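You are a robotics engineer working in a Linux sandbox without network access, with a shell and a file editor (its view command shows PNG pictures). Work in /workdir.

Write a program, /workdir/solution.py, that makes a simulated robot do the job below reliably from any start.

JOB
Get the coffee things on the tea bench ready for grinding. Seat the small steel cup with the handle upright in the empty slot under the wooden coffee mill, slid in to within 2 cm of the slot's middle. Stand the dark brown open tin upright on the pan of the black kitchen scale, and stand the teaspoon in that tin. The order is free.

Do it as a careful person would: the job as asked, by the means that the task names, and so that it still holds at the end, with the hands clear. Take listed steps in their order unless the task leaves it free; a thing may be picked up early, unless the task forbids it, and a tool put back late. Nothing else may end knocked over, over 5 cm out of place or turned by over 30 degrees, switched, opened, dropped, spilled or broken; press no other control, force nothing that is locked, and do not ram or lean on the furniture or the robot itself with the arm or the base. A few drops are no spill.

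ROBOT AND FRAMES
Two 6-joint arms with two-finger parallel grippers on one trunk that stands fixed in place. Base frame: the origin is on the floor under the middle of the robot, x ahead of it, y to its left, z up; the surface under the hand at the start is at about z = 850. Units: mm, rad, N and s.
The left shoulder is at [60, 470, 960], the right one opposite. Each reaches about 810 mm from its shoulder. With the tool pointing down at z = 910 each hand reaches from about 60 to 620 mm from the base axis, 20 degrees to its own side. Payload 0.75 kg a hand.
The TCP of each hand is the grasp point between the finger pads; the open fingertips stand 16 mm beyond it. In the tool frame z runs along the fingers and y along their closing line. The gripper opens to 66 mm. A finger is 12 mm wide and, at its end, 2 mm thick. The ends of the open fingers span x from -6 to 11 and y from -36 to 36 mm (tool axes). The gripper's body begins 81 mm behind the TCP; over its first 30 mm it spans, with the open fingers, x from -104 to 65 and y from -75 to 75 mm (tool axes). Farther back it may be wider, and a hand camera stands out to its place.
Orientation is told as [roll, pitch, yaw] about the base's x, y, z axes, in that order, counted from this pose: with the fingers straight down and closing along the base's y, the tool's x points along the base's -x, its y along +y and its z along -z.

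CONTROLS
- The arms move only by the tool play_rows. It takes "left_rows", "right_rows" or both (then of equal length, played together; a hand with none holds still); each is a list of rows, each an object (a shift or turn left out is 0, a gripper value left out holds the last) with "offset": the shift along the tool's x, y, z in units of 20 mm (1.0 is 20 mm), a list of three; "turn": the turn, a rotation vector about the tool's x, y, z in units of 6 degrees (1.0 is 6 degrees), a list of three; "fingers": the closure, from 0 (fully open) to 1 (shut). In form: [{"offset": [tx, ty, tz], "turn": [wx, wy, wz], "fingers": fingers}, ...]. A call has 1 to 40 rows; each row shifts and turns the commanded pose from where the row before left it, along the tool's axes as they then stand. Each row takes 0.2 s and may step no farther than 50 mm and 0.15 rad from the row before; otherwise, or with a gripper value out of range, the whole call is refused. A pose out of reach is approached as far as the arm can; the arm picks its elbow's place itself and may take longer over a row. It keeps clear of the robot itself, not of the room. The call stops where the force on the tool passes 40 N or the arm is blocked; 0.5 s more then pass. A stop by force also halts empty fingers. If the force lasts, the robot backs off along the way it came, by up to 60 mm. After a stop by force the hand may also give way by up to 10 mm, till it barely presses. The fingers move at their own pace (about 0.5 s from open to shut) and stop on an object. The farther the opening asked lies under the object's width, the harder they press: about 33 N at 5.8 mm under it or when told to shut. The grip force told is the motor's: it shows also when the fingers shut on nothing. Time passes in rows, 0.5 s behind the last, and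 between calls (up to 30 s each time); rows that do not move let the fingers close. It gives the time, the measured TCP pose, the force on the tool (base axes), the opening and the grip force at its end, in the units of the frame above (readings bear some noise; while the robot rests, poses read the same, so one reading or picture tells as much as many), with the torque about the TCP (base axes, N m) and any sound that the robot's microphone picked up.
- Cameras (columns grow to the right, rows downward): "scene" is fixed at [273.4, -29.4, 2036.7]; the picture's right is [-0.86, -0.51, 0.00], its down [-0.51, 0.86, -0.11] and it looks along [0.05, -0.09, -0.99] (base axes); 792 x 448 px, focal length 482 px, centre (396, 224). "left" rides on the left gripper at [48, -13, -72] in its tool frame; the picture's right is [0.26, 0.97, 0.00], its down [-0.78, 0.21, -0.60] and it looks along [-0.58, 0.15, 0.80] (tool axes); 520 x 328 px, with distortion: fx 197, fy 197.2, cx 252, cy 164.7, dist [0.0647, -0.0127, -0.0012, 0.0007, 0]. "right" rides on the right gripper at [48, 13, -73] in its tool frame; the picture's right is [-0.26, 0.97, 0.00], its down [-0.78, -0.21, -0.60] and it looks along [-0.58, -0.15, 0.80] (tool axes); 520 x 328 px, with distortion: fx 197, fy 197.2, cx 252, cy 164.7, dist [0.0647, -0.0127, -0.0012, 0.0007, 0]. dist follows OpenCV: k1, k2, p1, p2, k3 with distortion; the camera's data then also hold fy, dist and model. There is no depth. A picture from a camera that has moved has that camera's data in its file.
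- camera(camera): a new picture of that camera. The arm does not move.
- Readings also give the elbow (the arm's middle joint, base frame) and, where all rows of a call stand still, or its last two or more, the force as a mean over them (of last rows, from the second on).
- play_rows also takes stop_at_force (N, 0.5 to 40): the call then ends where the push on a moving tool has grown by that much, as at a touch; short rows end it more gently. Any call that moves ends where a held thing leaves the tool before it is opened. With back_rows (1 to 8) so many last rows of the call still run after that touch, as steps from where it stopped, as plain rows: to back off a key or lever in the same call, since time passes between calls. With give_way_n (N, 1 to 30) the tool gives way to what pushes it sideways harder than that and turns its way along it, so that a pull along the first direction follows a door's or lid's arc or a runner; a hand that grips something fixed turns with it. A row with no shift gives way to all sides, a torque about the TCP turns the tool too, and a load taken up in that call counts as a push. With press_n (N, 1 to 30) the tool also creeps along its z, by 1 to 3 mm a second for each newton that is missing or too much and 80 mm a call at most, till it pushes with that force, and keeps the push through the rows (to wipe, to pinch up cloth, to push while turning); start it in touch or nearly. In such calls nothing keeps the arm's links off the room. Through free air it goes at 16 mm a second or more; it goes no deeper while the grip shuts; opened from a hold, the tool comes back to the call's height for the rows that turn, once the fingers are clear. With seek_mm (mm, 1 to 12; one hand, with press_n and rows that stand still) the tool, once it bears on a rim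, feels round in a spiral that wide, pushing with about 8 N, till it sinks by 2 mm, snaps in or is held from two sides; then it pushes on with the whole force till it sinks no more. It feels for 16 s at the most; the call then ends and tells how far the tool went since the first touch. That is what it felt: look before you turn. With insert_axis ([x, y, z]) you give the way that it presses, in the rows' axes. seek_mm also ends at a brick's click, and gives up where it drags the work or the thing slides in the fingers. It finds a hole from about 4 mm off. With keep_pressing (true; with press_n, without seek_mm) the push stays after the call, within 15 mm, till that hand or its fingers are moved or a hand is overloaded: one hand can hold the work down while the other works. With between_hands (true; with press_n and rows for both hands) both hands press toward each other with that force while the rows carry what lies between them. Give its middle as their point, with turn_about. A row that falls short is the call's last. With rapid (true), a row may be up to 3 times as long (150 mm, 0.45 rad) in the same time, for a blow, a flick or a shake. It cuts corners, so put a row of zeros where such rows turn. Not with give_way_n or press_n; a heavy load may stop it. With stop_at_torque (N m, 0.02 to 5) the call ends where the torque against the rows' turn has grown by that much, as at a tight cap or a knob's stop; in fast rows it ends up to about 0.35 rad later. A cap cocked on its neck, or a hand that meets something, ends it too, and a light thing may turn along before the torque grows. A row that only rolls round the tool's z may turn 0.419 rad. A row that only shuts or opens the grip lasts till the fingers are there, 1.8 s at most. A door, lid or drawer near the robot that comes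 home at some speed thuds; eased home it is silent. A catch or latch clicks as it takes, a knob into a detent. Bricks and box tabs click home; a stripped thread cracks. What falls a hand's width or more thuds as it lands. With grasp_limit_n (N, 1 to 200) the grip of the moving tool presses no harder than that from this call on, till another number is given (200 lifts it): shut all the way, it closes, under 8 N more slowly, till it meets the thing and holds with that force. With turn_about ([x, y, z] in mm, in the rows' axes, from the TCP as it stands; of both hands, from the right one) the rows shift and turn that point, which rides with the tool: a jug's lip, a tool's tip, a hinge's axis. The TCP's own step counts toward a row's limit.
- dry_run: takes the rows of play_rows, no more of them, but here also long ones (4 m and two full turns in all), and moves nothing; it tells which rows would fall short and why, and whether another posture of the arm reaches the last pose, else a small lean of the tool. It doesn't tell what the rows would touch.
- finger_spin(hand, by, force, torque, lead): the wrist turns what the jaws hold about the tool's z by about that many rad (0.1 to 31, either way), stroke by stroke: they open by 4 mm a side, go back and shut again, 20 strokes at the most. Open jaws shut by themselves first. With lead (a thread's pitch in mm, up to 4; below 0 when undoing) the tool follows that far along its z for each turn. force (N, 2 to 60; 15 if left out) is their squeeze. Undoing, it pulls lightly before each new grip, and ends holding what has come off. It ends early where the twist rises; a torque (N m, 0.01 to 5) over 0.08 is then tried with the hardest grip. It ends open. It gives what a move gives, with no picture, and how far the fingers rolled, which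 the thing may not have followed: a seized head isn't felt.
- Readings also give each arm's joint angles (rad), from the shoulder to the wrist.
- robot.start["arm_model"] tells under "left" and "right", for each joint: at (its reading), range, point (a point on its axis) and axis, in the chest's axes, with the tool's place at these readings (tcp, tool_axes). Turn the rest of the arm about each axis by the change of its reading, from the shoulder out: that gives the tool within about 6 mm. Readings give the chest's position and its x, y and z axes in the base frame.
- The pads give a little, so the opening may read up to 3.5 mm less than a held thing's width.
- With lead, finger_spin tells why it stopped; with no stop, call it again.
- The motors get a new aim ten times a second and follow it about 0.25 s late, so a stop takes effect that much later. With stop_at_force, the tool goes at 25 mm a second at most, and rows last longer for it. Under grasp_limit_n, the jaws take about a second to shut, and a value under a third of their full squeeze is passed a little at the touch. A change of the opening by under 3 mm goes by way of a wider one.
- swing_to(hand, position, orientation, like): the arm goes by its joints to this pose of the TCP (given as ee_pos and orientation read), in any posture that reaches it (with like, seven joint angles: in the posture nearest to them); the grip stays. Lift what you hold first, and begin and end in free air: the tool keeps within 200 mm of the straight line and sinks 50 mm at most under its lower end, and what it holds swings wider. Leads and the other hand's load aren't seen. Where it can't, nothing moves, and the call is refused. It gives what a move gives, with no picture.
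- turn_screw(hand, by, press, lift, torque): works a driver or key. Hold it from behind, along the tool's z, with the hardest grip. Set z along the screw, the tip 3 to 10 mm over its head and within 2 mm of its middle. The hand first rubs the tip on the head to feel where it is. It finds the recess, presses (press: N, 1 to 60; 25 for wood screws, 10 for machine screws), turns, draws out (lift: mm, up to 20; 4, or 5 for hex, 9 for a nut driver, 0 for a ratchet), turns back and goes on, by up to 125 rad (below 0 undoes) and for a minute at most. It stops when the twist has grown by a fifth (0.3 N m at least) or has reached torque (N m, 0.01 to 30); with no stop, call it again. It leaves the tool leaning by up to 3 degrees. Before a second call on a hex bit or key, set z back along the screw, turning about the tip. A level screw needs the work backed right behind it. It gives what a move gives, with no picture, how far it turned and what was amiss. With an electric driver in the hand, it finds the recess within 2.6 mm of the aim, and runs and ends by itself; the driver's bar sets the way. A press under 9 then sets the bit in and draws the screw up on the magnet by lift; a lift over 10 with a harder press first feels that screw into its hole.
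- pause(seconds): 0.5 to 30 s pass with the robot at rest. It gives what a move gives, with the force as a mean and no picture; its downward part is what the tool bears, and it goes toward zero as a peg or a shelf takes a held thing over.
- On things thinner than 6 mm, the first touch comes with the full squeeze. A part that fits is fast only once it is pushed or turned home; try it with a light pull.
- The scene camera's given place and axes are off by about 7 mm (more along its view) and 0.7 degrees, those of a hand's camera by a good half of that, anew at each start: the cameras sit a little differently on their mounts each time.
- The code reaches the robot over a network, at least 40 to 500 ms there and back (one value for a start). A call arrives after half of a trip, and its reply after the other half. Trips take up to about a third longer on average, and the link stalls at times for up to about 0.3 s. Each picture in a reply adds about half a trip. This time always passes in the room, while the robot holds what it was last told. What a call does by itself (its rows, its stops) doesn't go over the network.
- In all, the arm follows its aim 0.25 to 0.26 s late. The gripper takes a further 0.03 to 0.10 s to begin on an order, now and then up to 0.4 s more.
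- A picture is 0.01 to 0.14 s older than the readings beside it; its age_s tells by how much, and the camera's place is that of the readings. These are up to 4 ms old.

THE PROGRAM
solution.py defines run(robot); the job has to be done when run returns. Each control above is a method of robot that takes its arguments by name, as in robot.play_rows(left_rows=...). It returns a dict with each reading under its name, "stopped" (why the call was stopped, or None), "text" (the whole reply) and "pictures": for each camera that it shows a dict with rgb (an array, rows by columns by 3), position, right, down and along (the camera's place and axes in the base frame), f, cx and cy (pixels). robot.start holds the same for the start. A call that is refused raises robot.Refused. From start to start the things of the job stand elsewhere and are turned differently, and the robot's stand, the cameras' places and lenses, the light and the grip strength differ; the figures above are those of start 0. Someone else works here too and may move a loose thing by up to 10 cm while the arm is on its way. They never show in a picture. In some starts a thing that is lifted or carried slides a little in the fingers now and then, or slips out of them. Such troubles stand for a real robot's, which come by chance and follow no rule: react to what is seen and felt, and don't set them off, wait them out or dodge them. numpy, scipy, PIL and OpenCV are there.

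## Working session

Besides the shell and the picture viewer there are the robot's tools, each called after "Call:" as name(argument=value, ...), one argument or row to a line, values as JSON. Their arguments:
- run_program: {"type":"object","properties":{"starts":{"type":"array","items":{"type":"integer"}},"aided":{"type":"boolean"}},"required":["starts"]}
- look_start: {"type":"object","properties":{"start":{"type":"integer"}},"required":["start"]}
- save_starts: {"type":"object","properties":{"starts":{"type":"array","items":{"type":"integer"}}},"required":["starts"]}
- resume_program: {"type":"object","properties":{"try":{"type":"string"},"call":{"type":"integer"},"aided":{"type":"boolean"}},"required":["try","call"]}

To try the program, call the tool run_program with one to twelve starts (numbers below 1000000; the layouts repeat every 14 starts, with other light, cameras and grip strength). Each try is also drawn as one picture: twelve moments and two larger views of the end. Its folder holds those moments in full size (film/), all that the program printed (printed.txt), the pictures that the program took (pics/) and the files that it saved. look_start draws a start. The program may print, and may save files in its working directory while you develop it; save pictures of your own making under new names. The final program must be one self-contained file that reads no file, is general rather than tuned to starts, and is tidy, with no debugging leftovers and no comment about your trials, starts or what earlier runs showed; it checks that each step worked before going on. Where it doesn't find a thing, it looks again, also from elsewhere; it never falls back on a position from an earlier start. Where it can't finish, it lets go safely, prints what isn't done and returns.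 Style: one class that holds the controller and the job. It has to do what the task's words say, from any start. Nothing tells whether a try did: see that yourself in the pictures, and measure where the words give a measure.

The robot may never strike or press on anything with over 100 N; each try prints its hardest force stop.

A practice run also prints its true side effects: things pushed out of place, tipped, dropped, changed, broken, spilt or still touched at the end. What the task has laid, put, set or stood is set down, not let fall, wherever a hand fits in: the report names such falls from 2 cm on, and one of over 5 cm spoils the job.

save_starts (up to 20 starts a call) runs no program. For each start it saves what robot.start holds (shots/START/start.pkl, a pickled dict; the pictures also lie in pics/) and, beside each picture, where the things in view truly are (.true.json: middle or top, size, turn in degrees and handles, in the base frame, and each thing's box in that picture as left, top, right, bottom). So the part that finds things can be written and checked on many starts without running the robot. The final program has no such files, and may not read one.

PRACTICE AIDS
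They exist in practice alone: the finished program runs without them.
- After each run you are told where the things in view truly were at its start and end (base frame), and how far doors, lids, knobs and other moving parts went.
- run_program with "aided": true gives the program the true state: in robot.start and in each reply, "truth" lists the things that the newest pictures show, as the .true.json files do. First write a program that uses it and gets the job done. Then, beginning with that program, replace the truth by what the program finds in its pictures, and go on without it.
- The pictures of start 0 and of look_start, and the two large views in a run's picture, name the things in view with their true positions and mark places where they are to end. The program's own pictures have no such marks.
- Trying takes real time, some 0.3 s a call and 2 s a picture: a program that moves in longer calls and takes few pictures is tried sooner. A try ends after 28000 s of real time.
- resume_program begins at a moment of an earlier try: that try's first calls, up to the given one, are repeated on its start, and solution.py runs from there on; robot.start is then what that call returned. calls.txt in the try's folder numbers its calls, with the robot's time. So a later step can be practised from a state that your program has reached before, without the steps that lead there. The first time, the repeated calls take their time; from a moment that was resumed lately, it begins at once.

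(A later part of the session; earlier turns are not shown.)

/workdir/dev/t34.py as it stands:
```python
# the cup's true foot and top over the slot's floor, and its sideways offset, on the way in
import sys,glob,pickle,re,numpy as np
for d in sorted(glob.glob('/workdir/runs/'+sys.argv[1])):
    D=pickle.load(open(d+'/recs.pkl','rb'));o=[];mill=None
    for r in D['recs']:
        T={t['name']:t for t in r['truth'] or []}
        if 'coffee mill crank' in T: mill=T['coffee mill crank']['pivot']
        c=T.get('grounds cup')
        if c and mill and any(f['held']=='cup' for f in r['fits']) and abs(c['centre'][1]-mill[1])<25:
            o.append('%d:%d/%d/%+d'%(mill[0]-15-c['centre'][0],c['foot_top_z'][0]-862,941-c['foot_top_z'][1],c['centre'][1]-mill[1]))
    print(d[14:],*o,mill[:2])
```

Call:
run_program(
  starts=[223,224,225,226],
  aided=true,
)

```text
start 223: the program ran to its end; ended at 341 s after 228 calls; force stops 0; side effects: none; picture: runs/033_start223/film.png
truly, at the start (base frame, mm): grounds cup middle [378.0, -89.0, 878.0], turned -90.0 degrees; ground coffee tin middle [491.0, -242.0, 892.0], turned -160.0 degrees; kitchen scale pan top [683.0, -320.0, 868.0], turned -90.0 degrees; teaspoon middle [475.0, -414.0, 852.0], turned -17.0 degrees; guest cup middle [625.0, 470.0, 882.0], turned -90.0 degrees; tea cup middle [610.0, 310.0, 889.0], turned -90.0 degrees; guest cup middle [625.0, 610.0, 882.0], turned -90.0 degrees; kitchen scale tare button middle [579.0, -375.0, 869.0], slid to -0.0 (shut 0.0, open 2.0); coffee mill crank middle [460.0, 8.0, 1036.0], turned to -0.0 degrees (shut 0.0, open 360.0); serving tray middle [685.0, 540.0, 859.0], turned -90.0 degrees; tea cup middle [710.0, 310.0, 889.0], turned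 -90.0 degrees; wooden saucer middle [735.0, 470.0, 863.0], turned -90.0 degrees; wooden saucer middle [735.0, 610.0, 863.0], turned -90.0 degrees; matcha bowl middle [630.0, 170.0, 885.0], turned -90.0 degrees
truly, at the end (base frame, mm): grounds cup middle [449.0, 70.0, 890.0], turned -90.0 degrees; coffee mill cup bay top [455.0, 70.0, 862.0], turned -90.0 degrees; ground coffee tin middle [690.0, -324.0, 910.0], turned -177.0 degrees; teaspoon middle [700.0, -322.0, 923.0], turned -169.0 degrees; coffee mill crank middle [460.0, 8.0, 1036.0], turned to -0.0 degrees (shut 0.0, open 360.0); guest cup middle [625.0, 470.0, 882.0], turned -90.0 degrees; coffee mill middle [460.0, 70.0, 927.0], turned -90.0 degrees; tea cup middle [610.0, 310.0, 889.0], turned -90.0 degrees; guest cup middle [625.0, 610.0, 882.0], turned -90.0 degrees; serving tray middle [685.0, 540.0, 859.0], turned -90.0 degrees; tea cup middle [710.0, 310.0, 889.0], turned -90.0 degrees; wooden saucer middle [735.0, 470.0, 863.0], turned -90.0 degrees; bamboo whisk middle [610.0, 55.0, 903.0], turned -90.0 degrees; wooden saucer middle [735.0, 610.0, 863.0], turned -90.0 degrees; matcha bowl middle [630.0, 170.0, 885.0], turned -90.0 degrees
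truly, parts that move: kitchen scale tare button slides from 0 (shut) to 2 (open) mm: -0 at the start, -0 to -0 on the way, -0 at the end; coffee mill crank turns from 0 (shut) to 360 (open) degrees: -0 at the start, -0 to -0 on the way, -0 at the end; green tea button slides from 0 (shut) to 3 (open) mm: -0 at the start, -0 to -0 on the way, -0 at the end; kettle switch turns from 0 (shut) to 14 (open) degrees: 0 at the start, 0 to 0 on the way, 0 at the end; kettle lid turns from 0 (shut) to 82 (open) degrees: -0 at the start, -0 to -0 on the way, -0 at the end; tea chest top drawer slides from 0 (shut) to 416 (open) mm: 0 at the start, 0 to 0 on the way, 0 at the end
With the cup, it slipped out of the fingers.
The coffee things are ready.

start 224: the program ran to its end; ended at 309 s after 220 calls; force stops 1, the hardest at 40 N; side effects: none; picture: runs/033_start224/film.png
truly, at the start (base frame, mm): grounds cup middle [406.0, -58.0, 878.0], turned -90.0 degrees; ground coffee tin middle [369.0, -245.0, 892.0], turned 55.0 degrees; kitchen scale pan top [633.0, -320.0, 868.0], turned -90.0 degrees; teaspoon middle [388.0, -334.0, 852.0], turned -16.0 degrees; coffee mill crank middle [410.0, 8.0, 1036.0], turned to -0.0 degrees (shut 0.0, open 360.0); guest cup middle [575.0, 470.0, 882.0], turned -90.0 degrees; kitchen scale tare button middle [529.0, -375.0, 869.0], slid to -0.0 (shut 0.0, open 2.0); tea cup middle [560.0, 310.0, 889.0], turned -90.0 degrees; guest cup middle [575.0, 610.0, 882.0], turned -90.0 degrees
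truly, at the end (base frame, mm): grounds cup middle [399.0, 72.0, 890.0], turned -90.0 degrees; coffee mill cup bay top [405.0, 70.0, 862.0], turned -90.0 degrees; ground coffee tin middle [634.0, -322.0, 910.0], turned 29.0 degrees; teaspoon middle [652.0, -318.0, 928.0], turned -163.0 degrees; coffee mill crank middle [410.0, 8.0, 1036.0], turned to 0.0 degrees (shut 0.0, open 360.0); coffee mill middle [410.0, 70.0, 927.0], turned -90.0 degrees; guest cup middle [575.0, 470.0, 882.0], turned -90.0 degrees; bamboo whisk middle [560.0, 55.0, 903.0], turned -90.0 degrees; tea cup middle [560.0, 310.0, 889.0], turned -90.0 degrees; guest cup middle [575.0, 610.0, 882.0], turned -90.0 degrees
truly, parts that move: coffee mill crank turns from 0 (shut) to 360 (open) degrees: -0 at the start, -0 to -0 on the way, 0 at the end; kitchen scale tare button slides from 0 (shut) to 2 (open) mm: -0 at the start, -0 to -0 on the way, -0 at the end; kettle switch turns from 0 (shut) to 14 (open) degrees: 0 at the start, 0 to 0 on the way, 0 at the end; kettle lid turns from 0 (shut) to 82 (open) degrees: -0 at the start, -0 to -0 on the way, -0 at the end
With the spoon, a move was stopped (stopped in row 1 (right hand): the force on the tool passed its limit at 40 N (the readings are from after the stop); the commanded pose is now the measured one).
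The coffee things are ready.

start 225: the program ran to its end; ended at 433 s after 220 calls; force stops 0; side effects: none; picture: runs/033_start225/film.png
truly, at the start (base frame, mm): grounds cup middle [419.0, -81.0, 878.0], turned -90.0 degrees; ground coffee tin middle [376.0, -248.0, 892.0], turned 108.0 degrees; kitchen scale pan top [683.0, -320.0, 868.0], turned -90.0 degrees; teaspoon middle [352.0, -389.0, 852.0], turned -18.0 degrees; kitchen scale tare button middle [579.0, -375.0, 869.0], slid to -0.0 (shut 0.0, open 2.0); coffee mill crank middle [460.0, 8.0, 1036.0], turned to -0.0 degrees (shut 0.0, open 360.0); guest cup middle [625.0, 470.0, 882.0], turned -90.0 degrees; tea cup middle [610.0, 310.0, 889.0], turned -90.0 degrees
truly, at the end (base frame, mm): grounds cup middle [448.0, 72.0, 890.0], turned -90.0 degrees; coffee mill cup bay top [455.0, 70.0, 862.0], turned -90.0 degrees; ground coffee tin middle [681.0, -324.0, 910.0], turned 85.0 degrees; teaspoon middle [698.0, -322.0, 927.0], turned -166.0 degrees; coffee mill crank middle [460.0, 8.0, 1036.0], turned to -0.0 degrees (shut 0.0, open 360.0); coffee mill middle [460.0, 70.0, 927.0], turned -90.0 degrees; guest cup middle [625.0, 470.0, 882.0], turned -90.0 degrees; tea cup middle [610.0, 310.0, 889.0], turned -90.0 degrees
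truly, parts that move: kitchen scale tare button slides from 0 (shut) to 2 (open) mm: -0 at the start, -0 to -0 on the way, -0 at the end; coffee mill crank turns from 0 (shut) to 360 (open) degrees: -0 at the start, -0 to -0 on the way, -0 at the end; green tea button slides from 0 (shut) to 3 (open) mm: -0 at the start, -0 to -0 on the way, -0 at the end; tea chest top drawer slides from 0 (shut) to 416 (open) mm: 0 at the start, 0 to 0 on the way, 0 at the end; kettle switch turns from 0 (shut) to 14 (open) degrees: 0 at the start, 0 to 0 on the way, 0 at the end; kettle lid turns from 0 (shut) to 82 (open) degrees: -0 at the start, -0 to -0 on the way, -0 at the end; tea chest second drawer slides from 0 (shut) to 416 (open) mm: 0 at the start, 0 to 0 on the way, 0 at the end; roasted tea button slides from 0 (shut) to 3 (open) mm: -0 at the start, -0 to -0 on the way, -0 at the end
With the cup, it slipped out of the fingers.
The coffee things are ready.

start 226: the program ran to its end; ended at 279 s after 186 calls; force stops 0; side effects: none; picture: runs/033_start226/film.png
truly, at the start (base frame, mm): grounds cup middle [440.0, -207.0, 878.0], turned -90.0 degrees; ground coffee tin middle [435.0, -358.0, 892.0], turned 15.0 degrees; kitchen scale pan top [633.0, -320.0, 868.0], turned -90.0 degrees; teaspoon middle [336.0, -384.0, 852.0], turned 81.0 degrees; guest cup middle [575.0, 470.0, 882.0], turned -90.0 degrees; kitchen scale tare button middle [529.0, -375.0, 869.0], slid to -0.0 (shut 0.0, open 2.0); tea cup middle [560.0, 310.0, 889.0], turned -90.0 degrees; guest cup middle [575.0, 610.0, 882.0], turned -90.0 degrees; serving tray middle [635.0, 540.0, 859.0], turned -90.0 degrees; kitchen scale middle [615.0, -320.0, 859.0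], turned -90.0 degrees; wooden saucer middle [685.0, 470.0, 863.0], turned -90.0 degrees; coffee mill crank middle [410.0, 8.0, 1036.0], turned to -0.0 degrees (shut 0.0, open 360.0); tea cup middle [660.0, 310.0, 889.0], turned -90.0 degrees; wooden saucer middle [685.0, 610.0, 863.0], turned -90.0 degrees; matcha bowl middle [580.0, 170.0, 885.0], turned -90.0 degrees
truly, at the end (base frame, mm): grounds cup middle [398.0, 72.0, 890.0], turned -90.0 degrees; coffee mill cup bay top [405.0, 70.0, 862.0], turned -90.0 degrees; ground coffee tin middle [632.0, -320.0, 910.0], turned 10.0 degrees; teaspoon middle [647.0, -316.0, 926.0], turned -168.0 degrees; coffee mill crank middle [410.0, 8.0, 1036.0], turned to 0.0 degrees (shut 0.0, open 360.0); guest cup middle [575.0, 470.0, 882.0], turned -90.0 degrees; coffee mill middle [410.0, 70.0, 927.0], turned -90.0 degrees; tea cup middle [560.0, 310.0, 889.0], turned -90.0 degrees; guest cup middle [575.0, 610.0, 882.0], turned -90.0 degrees; serving tray middle [635.0, 540.0, 859.0], turned -90.0 degrees; wooden saucer middle [685.0, 470.0, 863.0], turned -90.0 degrees; tea cup middle [660.0, 310.0, 889.0], turned -90.0 degrees; bamboo whisk middle [560.0, 55.0, 903.0], turned -90.0 degrees; wooden saucer middle [685.0, 610.0, 863.0], turned -90.0 degrees; matcha bowl middle [580.0, 170.0, 885.0], turned -90.0 degrees
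truly, parts that move: kitchen scale tare button slides from 0 (shut) to 2 (open) mm: -0 at the start, -0 to -0 on the way, -0 at the end; coffee mill crank turns from 0 (shut) to 360 (open) degrees: -0 at the start, -0 to -0 on the way, 0 at the end; green tea button slides from 0 (shut) to 3 (open) mm: -0 at the start, -0 to -0 on the way, -0 at the end; kettle switch turns from 0 (shut) to 14 (open) degrees: 0 at the start, 0 to 0 on the way, 0 at the end; kettle lid turns from 0 (shut) to 82 (open) degrees: -0 at the start, -0 to -0 on the way, -0 at the end; tea chest top drawer slides from 0 (shut) to 416 (open) mm: 0 at the start, 0 to 0 on the way, 0 at the end
The coffee things are ready.
```

```bash
cd /workdir/dev; cat /workdir/solution.py | head; python3 t34.py '033*'; grep -B7 -A3 'STOP' /workdir/runs/033_start224/dev.txt | cut -c1-200; grep -h -B3 'recover' /workdir/runs/033_start22[35]/dev.txt | cut -c1-130
```

```text
import sys
sys.path.insert(0,'/workdir/dev')
import wrap
from wrap import run

033_start223 125:17/4/-3 116:10/10/+0 89:10/11/-1 59:7/9/+1 28:7/14/+1 -2:7/16/-1 [460.0, 70.0]
033_start224 124:18/4/-7 114:13/9/+0 89:11/12/+0 58:9/11/+2 29:7/12/+1 0:4/17/+1 [410.0, 70.0]
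033_start225 121:23/-1/-6 115:11/9/+1 88:10/10/-1 61:9/10/+0 29:3/13/+0 -1:4/16/+0 [460.0, 70.0]
033_start226 127:17/6/-6 115:10/10/+0 90:8/11/+0 58:11/10/+1 30:7/13/+0 -1:6/16/+0 [410.0, 70.0]
120 go [364 -333 901] calls 1 err [0.7 -0.0 1.8] [0.1 -0.4 -0.4] F [12 6 -1] w 33.9 t 161 q45 [-0.23 0.85]
121 PIC v27 right
121   see spoon  q 0.77 OK slack 2.5 moved 3.2 at [388 -338 850] hd -17 tilt 0.1 dq [-1.5 0.0 -0.2 1.6 0.6 -1.7] [0.77]
123 go [351 -327 880] calls 2 err [0.3 1.5 -1.2] [0.1 -0.3 0.1] F [-2 -0 2] w 33.9 t 164 q45 [-0.26 0.76]
124 PIC v28 right
124   see spoon  q 0.89 OK slack 2.5 moved 1.1 at [389 -338 850] hd -17 tilt 0.1 dq [-1.5 -0.1 -0.1 1.5 0.5 -1.7] [0.89]
132 touch_down 9.3/7 6.1/8 4.1/8 2.4/6 1.4/12 1.5/16 1.5/20 1.0/14
133 STOP stopped in row 1 (right hand): the force on the tool passed its limit at 40 N (the readings are from after the stop); the commanded pose is now the measured one [2 3 0]
133 == recover spoon
133 == let_go
134 fingers 36 -> 35.8 grip 0.1
77 == carry
78 STOP stopped in row 7 (right hand): the held thing left the tool; the commanded pose is now the measured one [-1 -6 -1]
78 go [275 -49 924] calls 1 err [2.4 -0.1 16.7] [1.6 -1.0 0.0] F [-1 -6 -1] w 0.0 t 116 q45 [-1.14 1.19]
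78 == recover cup
--
72 == carry
73 STOP stopped in row 1 (right hand): the held thing left the tool; the commanded pose is now the measured one [-2 -3 -0]
73 go [298 -46 935] calls 1 err [95.0 -34.1 -16.1] [0.2 -0.1 -1.0] F [-2 -3 -0] w 0.0 t 144 q45 [-1.29 1.05]
73 == recover cup
```

```bash
cd /workdir/dev; cat build.sh; wc -l p1_head.py p2_core.py p3_job.py; cat p1_head.py
```

```text
#!/bin/bash
# build.sh final | dev
cd /workdir/dev
if [ "$1" = final ]; then
  python3 - <<'P'
open('/workdir/solution.py','w').write(open('p1_head.py').read()+'\n\n'+open('p2_core.py').read()+'\n'+open('p3_job.py').read())
P
else
  printf "import sys\nsys.path.insert(0,'/workdir/dev')\nimport wrap\nfrom wrap import run\n$2\n" > /workdir/solution.py
fi
python3 -m py_compile /workdir/solution.py && wc /workdir/solution.py
  285 p1_head.py
  448 p2_core.py
  470 p3_job.py
 1203 total
"""Get the coffee things ready: the tin onto the scale, the cup into the mill, the spoon into the tin.

The things are first found by colour and shape in the scene picture. Their outlines, and those
of the fingers, are then fitted to the edges in each picture of the right hand's camera. One
Kalman filter holds the poses of the things together with the errors of the joints and of both
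cameras, so that every move is planned for where the hand truly is. Units: mm and rad.
"""
from types import SimpleNamespace

import cv2
import numpy as np
from scipy.spatial import ConvexHull

GOALS = {'tin': 'the tin on the scale', 'cup': 'the cup in the mill', 'spoon': 'the spoon in the tin'}
ATTEMPTS = 4

BENCH = 850.0
UP = np.array([0.0, 0.0, 1.0])
FULL_OPENING = 66.0
REACH = 800.0
TRAVEL_HEIGHT = BENCH + 275
LEFT_REST = np.array([300.0, 470.0, BENCH + 310])
RIGHT_REST = np.array([230.0, -40.0, TRAVEL_HEIGHT])
DEG = np.pi / 180

# Shapes. A thing's origin is the middle of its foot. The mill's slot, the cup's handle,
# the scale's display and the spoon's handle all lie toward the thing's own -x.
TIN_RADIUS, TIN_HEIGHT, TIN_FLOOR = 33.5, 85.0, 7.0
CUP_RADIUS, CUP_HEIGHT = 39.2, 55.0
CUP_HANDLE = np.array([-48.0, 0.0, 40.0])
MILL_HALF = np.array([75.0, 75.0])
SLOT_MIDDLE = np.array([-5.0, 0.0, 12.0])
SCALE_HALF = np.array([110.0, 85.0])
PAN_MIDDLE = np.array([18.0, 0.0, 18.0])
SPOON_TIP = np.array([65.0, 0.0, 5.0])

# Points in the tool frame: between the pads, the fingertips' far corner, and one that the camera sees well.
PINCH = np.array([3.0, 0.0, 8.0])
FINGERTIP = np.array([-1.0, 0.0, 16.0])
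IN_SIGHT = np.array([-50.0, -20.0, 240.0])

# What an edge looks like toward its marked side: lighter, lighter or bluer, or any change.
LIGHTER, PALER, ANY = 0, 1, 2


def unit(v):
    return v / np.maximum(np.linalg.norm(v, axis=-1, keepdims=True), 1e-9)


def rotation(vector):
    return cv2.Rodrigues(np.asarray(vector, float))[0]


def rotation_vector(matrix):
    return cv2.Rodrigues(np.ascontiguousarray(matrix, float))[0].ravel()


def frame(position, axes=np.eye(3)):
    pose = np.eye(4)
    pose[:3, :3], pose[:3, 3] = axes, position
    return pose


def nudged(pose, shift, turn=(0.0, 0.0, 0.0)):
    """The pose shifted, and turned about its own origin, in its parent's axes."""
    return frame(pose[:3, 3] + shift, rotation(turn) @ pose[:3, :3])


def difference(start, end):
    return np.r_[end[:3, 3] - start[:3, 3], rotation_vector(end[:3, :3] @ start[:3, :3].T)]


def carried(pose, points):
    return np.asarray(points, float) @ pose[:3, :3].T + pose[:3, 3]


def level(heading):
    return np.array([np.cos(heading), np.sin(heading), 0.0])


def heading_of(vector):
    return np.arctan2(vector[1], vector[0])


def tilt_of(pose):
    return np.arccos(np.clip(pose[2, 2], -1, 1))


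def standing(position, heading):
    return frame(position, rotation(UP * heading))


def hand_pose(position, heading, lean, point=(0.0, 0.0, 0.0)):
    """Tool pose with `point` at `position`, the fingers leaning from straight down toward `heading`."""
    axes = rotation(UP * heading) @ rotation([0, -lean, 0]) @ np.diag([-1.0, 1.0, -1.0])
    return frame(position - axes @ point, axes)


def edges(points, along, toward, kind):
    """Edge samples as rows: point, direction of the edge, direction of its marked side, kind."""
    ones = np.ones((len(points), 1))
    return np.hstack([points, ones * along, ones * toward, ones * kind])


def segment(start, end, toward, kind, count):
    start, end = np.array(start, float), np.array(end, float)
    points = start + (np.arange(count)[:, None] + 0.5) / count * (end - start)
    return edges(points, unit(end - start), np.array(toward, float), kind)


def ring(radius, height, kind, count):
    outward = np.array([level(a) for a in np.arange(count) * 2 * np.pi / count])
    return edges(outward * radius + UP * height, np.cross(UP, outward), outward, kind)


def facing(rows, eye):
    return (rows[:, 6:9] * (eye - rows[:, :3])).sum(1) > 0


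def flanks(foot_radius, top_radius, height, eye, kind, count):
    """The two straight outlines of an upright tapered drum."""
    radius = foot_radius + (top_radius - foot_radius) * eye[2] / height
    distance = np.hypot(eye[0], eye[1])
    if distance < 1.15 * abs(radius):
        return []
    sides = [level(heading_of(eye) + s * np.arccos(radius / distance)) for s in (-1, 1)]
    return [segment(s * foot_radius, s * top_radius + UP * height, s, kind, count) for s in sides]


def slab_outline(low, high, rounding, eye, kind, counts, trim=0.0):
    """The outline of a box with rounded edges."""
    low, high = np.array(low, float) + rounding, np.array(high, float) - rounding
    rows = []
    for k in np.flatnonzero(counts):
        i, j = (k + 1) % 3, (k + 2) % 3
        for si, sj in ((-1, -1), (-1, 1), (1, -1), (1, 1)):
            a = low.copy()
            a[i], a[j] = (high if si > 0 else low)[i], (high if sj > 0 else low)[j]
            if (si * (eye[i] - a[i]) > rounding) == (sj * (eye[j] - a[j]) > rounding):
                continue
            b = a.copy()
            a[k], b[k] = low[k] + trim, high[k] - trim
            out = unit(np.cross(b - a, a - eye))
            out *= np.sign(out[i] * si + out[j] * sj)
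            rows.append(segment(a + rounding * out, b + rounding * out, out, kind, counts[k]))
    return rows


def outline(name, eye, opening, held):
    """Edge samples of a thing, as seen from `eye` in the thing's own frame."""
    if name == 'fingers':
        rows, gap = [], opening / 2
        for s in (-1, 1):
            rows += [segment([8.8, s * (gap + 2.2), 16], [16.9, s * (gap + 19.5), -24], [1, 0, 1], LIGHTER, 14),
                     segment([7.8, s * gap, 16], [0, s * gap, 16], [0, -s, 0], LIGHTER, 6),
                     segment([-1, s * gap, 16], [-22.5, s * (gap + 5.9), -44], [0, -s, 0], LIGHTER, 14)]
    elif name == 'mill':
        rows = slab_outline([-75, -75, 0], [75, 75, 12], 3.5, eye, LIGHTER, (12, 16, 2))
        rows += slab_outline([-66, -66, 91.3], [66, 66, 102.4], 1, eye, ANY, (8, 12, 1))
        hopper = ring(51.6, 155, ANY, 24)
        rows.append(hopper[facing(hopper, eye) | (eye[2] > 175)])
        for s in (-1, 1):
            rows.append(segment([-58, s * 62, 14], [-58, s * 62, 86], [0, s, 0], ANY, 8))
            if eye[0] < -80 and s * eye[1] < 50:
                rows.append(segment([-58, s * 50.5, 14], [-58, s * 50.5, 86], [0, s, 0], LIGHTER, 10))
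    elif name == 'scale':
        rows = slab_outline([*-SCALE_HALF, 3], [*SCALE_HALF, 18], 2, eye, LIGHTER, (16, 14, 0), trim=15)
    elif name == 'tin':
        foot, rim = ring(TIN_RADIUS, 0.5, PALER, 40), ring(TIN_RADIUS, TIN_HEIGHT, LIGHTER, 48)
        lip = ring(TIN_RADIUS - 0.9, TIN_HEIGHT, LIGHTER, 48)
        rows = [foot[facing(foot, eye)], rim[~facing(rim, eye)], lip[facing(lip, eye)]]
        rows += flanks(TIN_RADIUS, TIN_RADIUS, TIN_HEIGHT, eye, PALER, 10)
    elif name == 'cup':
        foot, rim = ring(35.6, 0.5, ANY, 40), ring(CUP_RADIUS, CUP_HEIGHT, ANY, 32)
        rows = [foot[facing(foot, eye)]] + slab_outline([-60, -10, 37], [-39, 10, 43], 1.2, eye, ANY, (4, 6, 2))
        rows += flanks(35.6, CUP_RADIUS, CUP_HEIGHT, eye, ANY, 8)
        from_above = eye[2] - CUP_HEIGHT > 0.15 * np.hypot(eye[0], eye[1])
        rows.append(ring(37.7, CUP_HEIGHT, LIGHTER, 48) if from_above else rim[facing(rim, eye)])
    else:
        kind = ANY if held else PALER
        bowl = ring(1.0, 0.0, kind, 24)
        bowl = bowl[bowl[:, 0] > -0.95]
        rows = [edges(bowl[:, :3] * [20, 12.3, 1] + [45, 0, 6], bowl[:, 3:6] * [20, 12.3, 1], -bowl[:, 6:9], kind),
                segment([-64, -4, 2], [-64, 4, 2], [1, 0, 0], kind, 4)]
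        rows += [segment([-62, s * 5, 2], [18, s * 2.2, 5], [0, -s, 0], kind, 18) for s in (-1, 1)]
    return np.vstack(rows)


def block(low, high):
    return ConvexHull([[x, y, z] for x in (low[0], high[0]) for y in (low[1], high[1])
                       for z in (low[2], high[2])]).equations


def drum(foot_radius, top_radius, foot, top):
    return ConvexHull(np.vstack([ring(foot_radius, foot, 0, 16), ring(top_radius, top, 0, 16)])[:, :3]).equations


def blocked(solid, eye, points):
    """Which of the points a convex solid hides from the eye."""
    speed = (points - eye) @ solid[:, :3].T
    crossing = -(solid[:, :3] @ eye + solid[:, 3]) / np.where(abs(speed) < 1e-9, 1e-9, speed)
    return np.where(speed < 0, crossing, 0).max(1).clip(0) < np.where(speed < 0, 1, crossing).min(1).clip(None, 1)


def sampled(image, pixels):
    pixels = pixels.clip(-9, 9999).astype(np.float32)
    return cv2.remap(image, pixels[..., 0], pixels[..., 1], cv2.INTER_LINEAR)


def ramp(values, zero, one):
    return np.clip((values - zero) / (one - zero), 0, 1)


# The things as convex parts, which hide what lies behind them and have to be kept clear of.
SOLIDS = {
    'mill': [block([-72, -72, 1], [72, 72, 10.5]), block([-56, -60, 12], [56, -52, 91]),
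             block([-56, 52, 12], [56, 60, 91]), block([50, -60, 12], [56, 60, 91]),
             block([-64, -64, 93], [64, 64, 101]), drum(18, 49, 102, 153), block([-9, -88, 178], [9, -68, 212])],
    'scale': [block([-105, -80, 4], [105, 80, 16])],
    'tin': [drum(31.5, 31.5, 2, 83.5)],
    'cup': [drum(34, 37, 2, 53.5), block([-58, -8, 39], [-38, 8, 41])],
    'spoon': [block([-65, -5, 0], [25, 5, 5]), block([25, -12, 1], [65, 12, 7])],
}

# The left finger as convex parts in the tool frame, y counted from its pad.
FINGER_PARTS = [
    np.array([[9, 0, 16], [9, 2.5, 16], [-1.2, 0, 16], [-1.2, 2.5, 16], [20, 26, -38], [20, 0, -38],
              [-25, 6, -50], [-25, 26, -50]]),
    np.array([[x, y, z] for x, z in ((29, -46), (36, -60), (-22, -46), (-22, -66)) for y in (5, 40)]),
]

# Outer points of the hand in the tool frame: rail, block, camera and wrist.
HAND_POINTS = np.array(
    [[x, y, z] for x in (-20, 20) for y in (-75, -40, 40, 75) for z in (-81, -111)]
    + [[x, y, z] for x in (-104, -65) for y in (-22, 22) for z in (-81, -120)]
    + [[65, y, z] for y in (-10, 35) for z in (-70, -111)]
    + [[x, y, z] for x in (-35, 35) for y in (-35, 35) for z in (-150, -200, -250)]
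    + [[0, y, -40] for y in (-45, 45)], float)

# How the things look from above: the height of that look, the headings to try, and regions
# (u along the thing, v across, r from its middle) with the colour that each of them has.
LOOKS = {
    'scale': (18, np.arange(-42, 43, 6), [
        ('dark', lambda u, v, r: (abs(u - 18) < 85) & (abs(v) < 78)),
        ('dark', lambda u, v, r: abs(np.maximum(abs(u) - 110, abs(v) - 85) + 7) < 4),
        ('light', lambda u, v, r: abs(np.maximum(abs(u) - 110, abs(v) - 85) - 12) < 6),
        ('light', lambda u, v, r: (abs(u + 86) < 11) & (abs(v) < 28))]),
    'mill': (102, np.arange(-42, 43, 6), [
        ('brown', lambda u, v, r: (np.maximum(abs(u), abs(v)) < 62) & (r > 64)),
        ('dark', lambda u, v, r: r < 35),
        ('not brown', lambda u, v, r: abs(np.maximum(abs(u), abs(v)) - 82) < 8)]),
    'tin': (TIN_HEIGHT, [0], [
        ('black', lambda u, v, r: r < 26),
        ('not black', lambda u, v, r: abs(r - 41) < 4),
        ('light', lambda u, v, r: abs(r - 46) < 6),
        ('not green', lambda u, v, r: abs(r - 34) < 6)]),
    'cup': (CUP_HEIGHT, np.arange(-180, 180, 10), [
        ('grey', lambda u, v, r: r < 22),
        ('grey', lambda u, v, r: abs(r - 29) < 6),
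        ('not grey', lambda u, v, r: (abs(r - 47) < 4) & ((u > 0) | (abs(v) > 14))),
        ('steel', lambda u, v, r: (abs(u + 50) < 7) & (abs(v) < 7)),
        ('not shiny', lambda u, v, r: (abs(u + 54) < 10) & (abs(abs(v) - 19) < 4))]),
    'spoon': (4, np.arange(-180, 180, 5), [
        ('bluer', lambda u, v, r: np.hypot((u - 45) / 17, v / 10) < 1),
        ('bench', lambda u, v, r: (abs(np.hypot((u - 45) / 28, v / 20) - 1) < 0.15) & (u > 24)),
        ('bluer', lambda u, v, r: (abs(u + 40) < 22) & (abs(v) < 3)),
        ('bluer', lambda u, v, r: (abs(u) < 20) & (abs(v) < 2)),
        ('bench', lambda u, v, r: (abs(u + 22) < 42) & (abs(v - 12) < 3)),
        ('bench', lambda u, v, r: (abs(u + 22) < 42) & (abs(v + 12) < 3))]),
}

# How well an outline has to fit in a hand picture.
FIT = {'mill': 0.58, 'scale': 0.58, 'tin': 0.48, 'cup': 0.57, 'spoon': 0.45}

# The opening that the fingers read when they hold a thing.
GRIPPED = {'tin': (1.2, 12), 'cup': (14, 25), 'spoon': (2, 13)}

# How freely a held thing slides along the tool's axes (mm) and turns about them (degrees).
PLAY = {'tin': (0.8, 0.15, 0.8, 0.6, 1, 0.6), 'cup': (0.5, 0.2, 0.5, 0.5, 1, 0.5),
        'spoon': (0.5, 0.05, 0.3, 0.1, 1, 0.1)}

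# The filter's state: six numbers for each of these.
SLOTS = {name: slice(6 * i, 6 * i + 6) for i, name in enumerate(
    ('joints', 'mount', 'scene', 'mill', 'scale', 'tin', 'cup', 'spoon'))}
```

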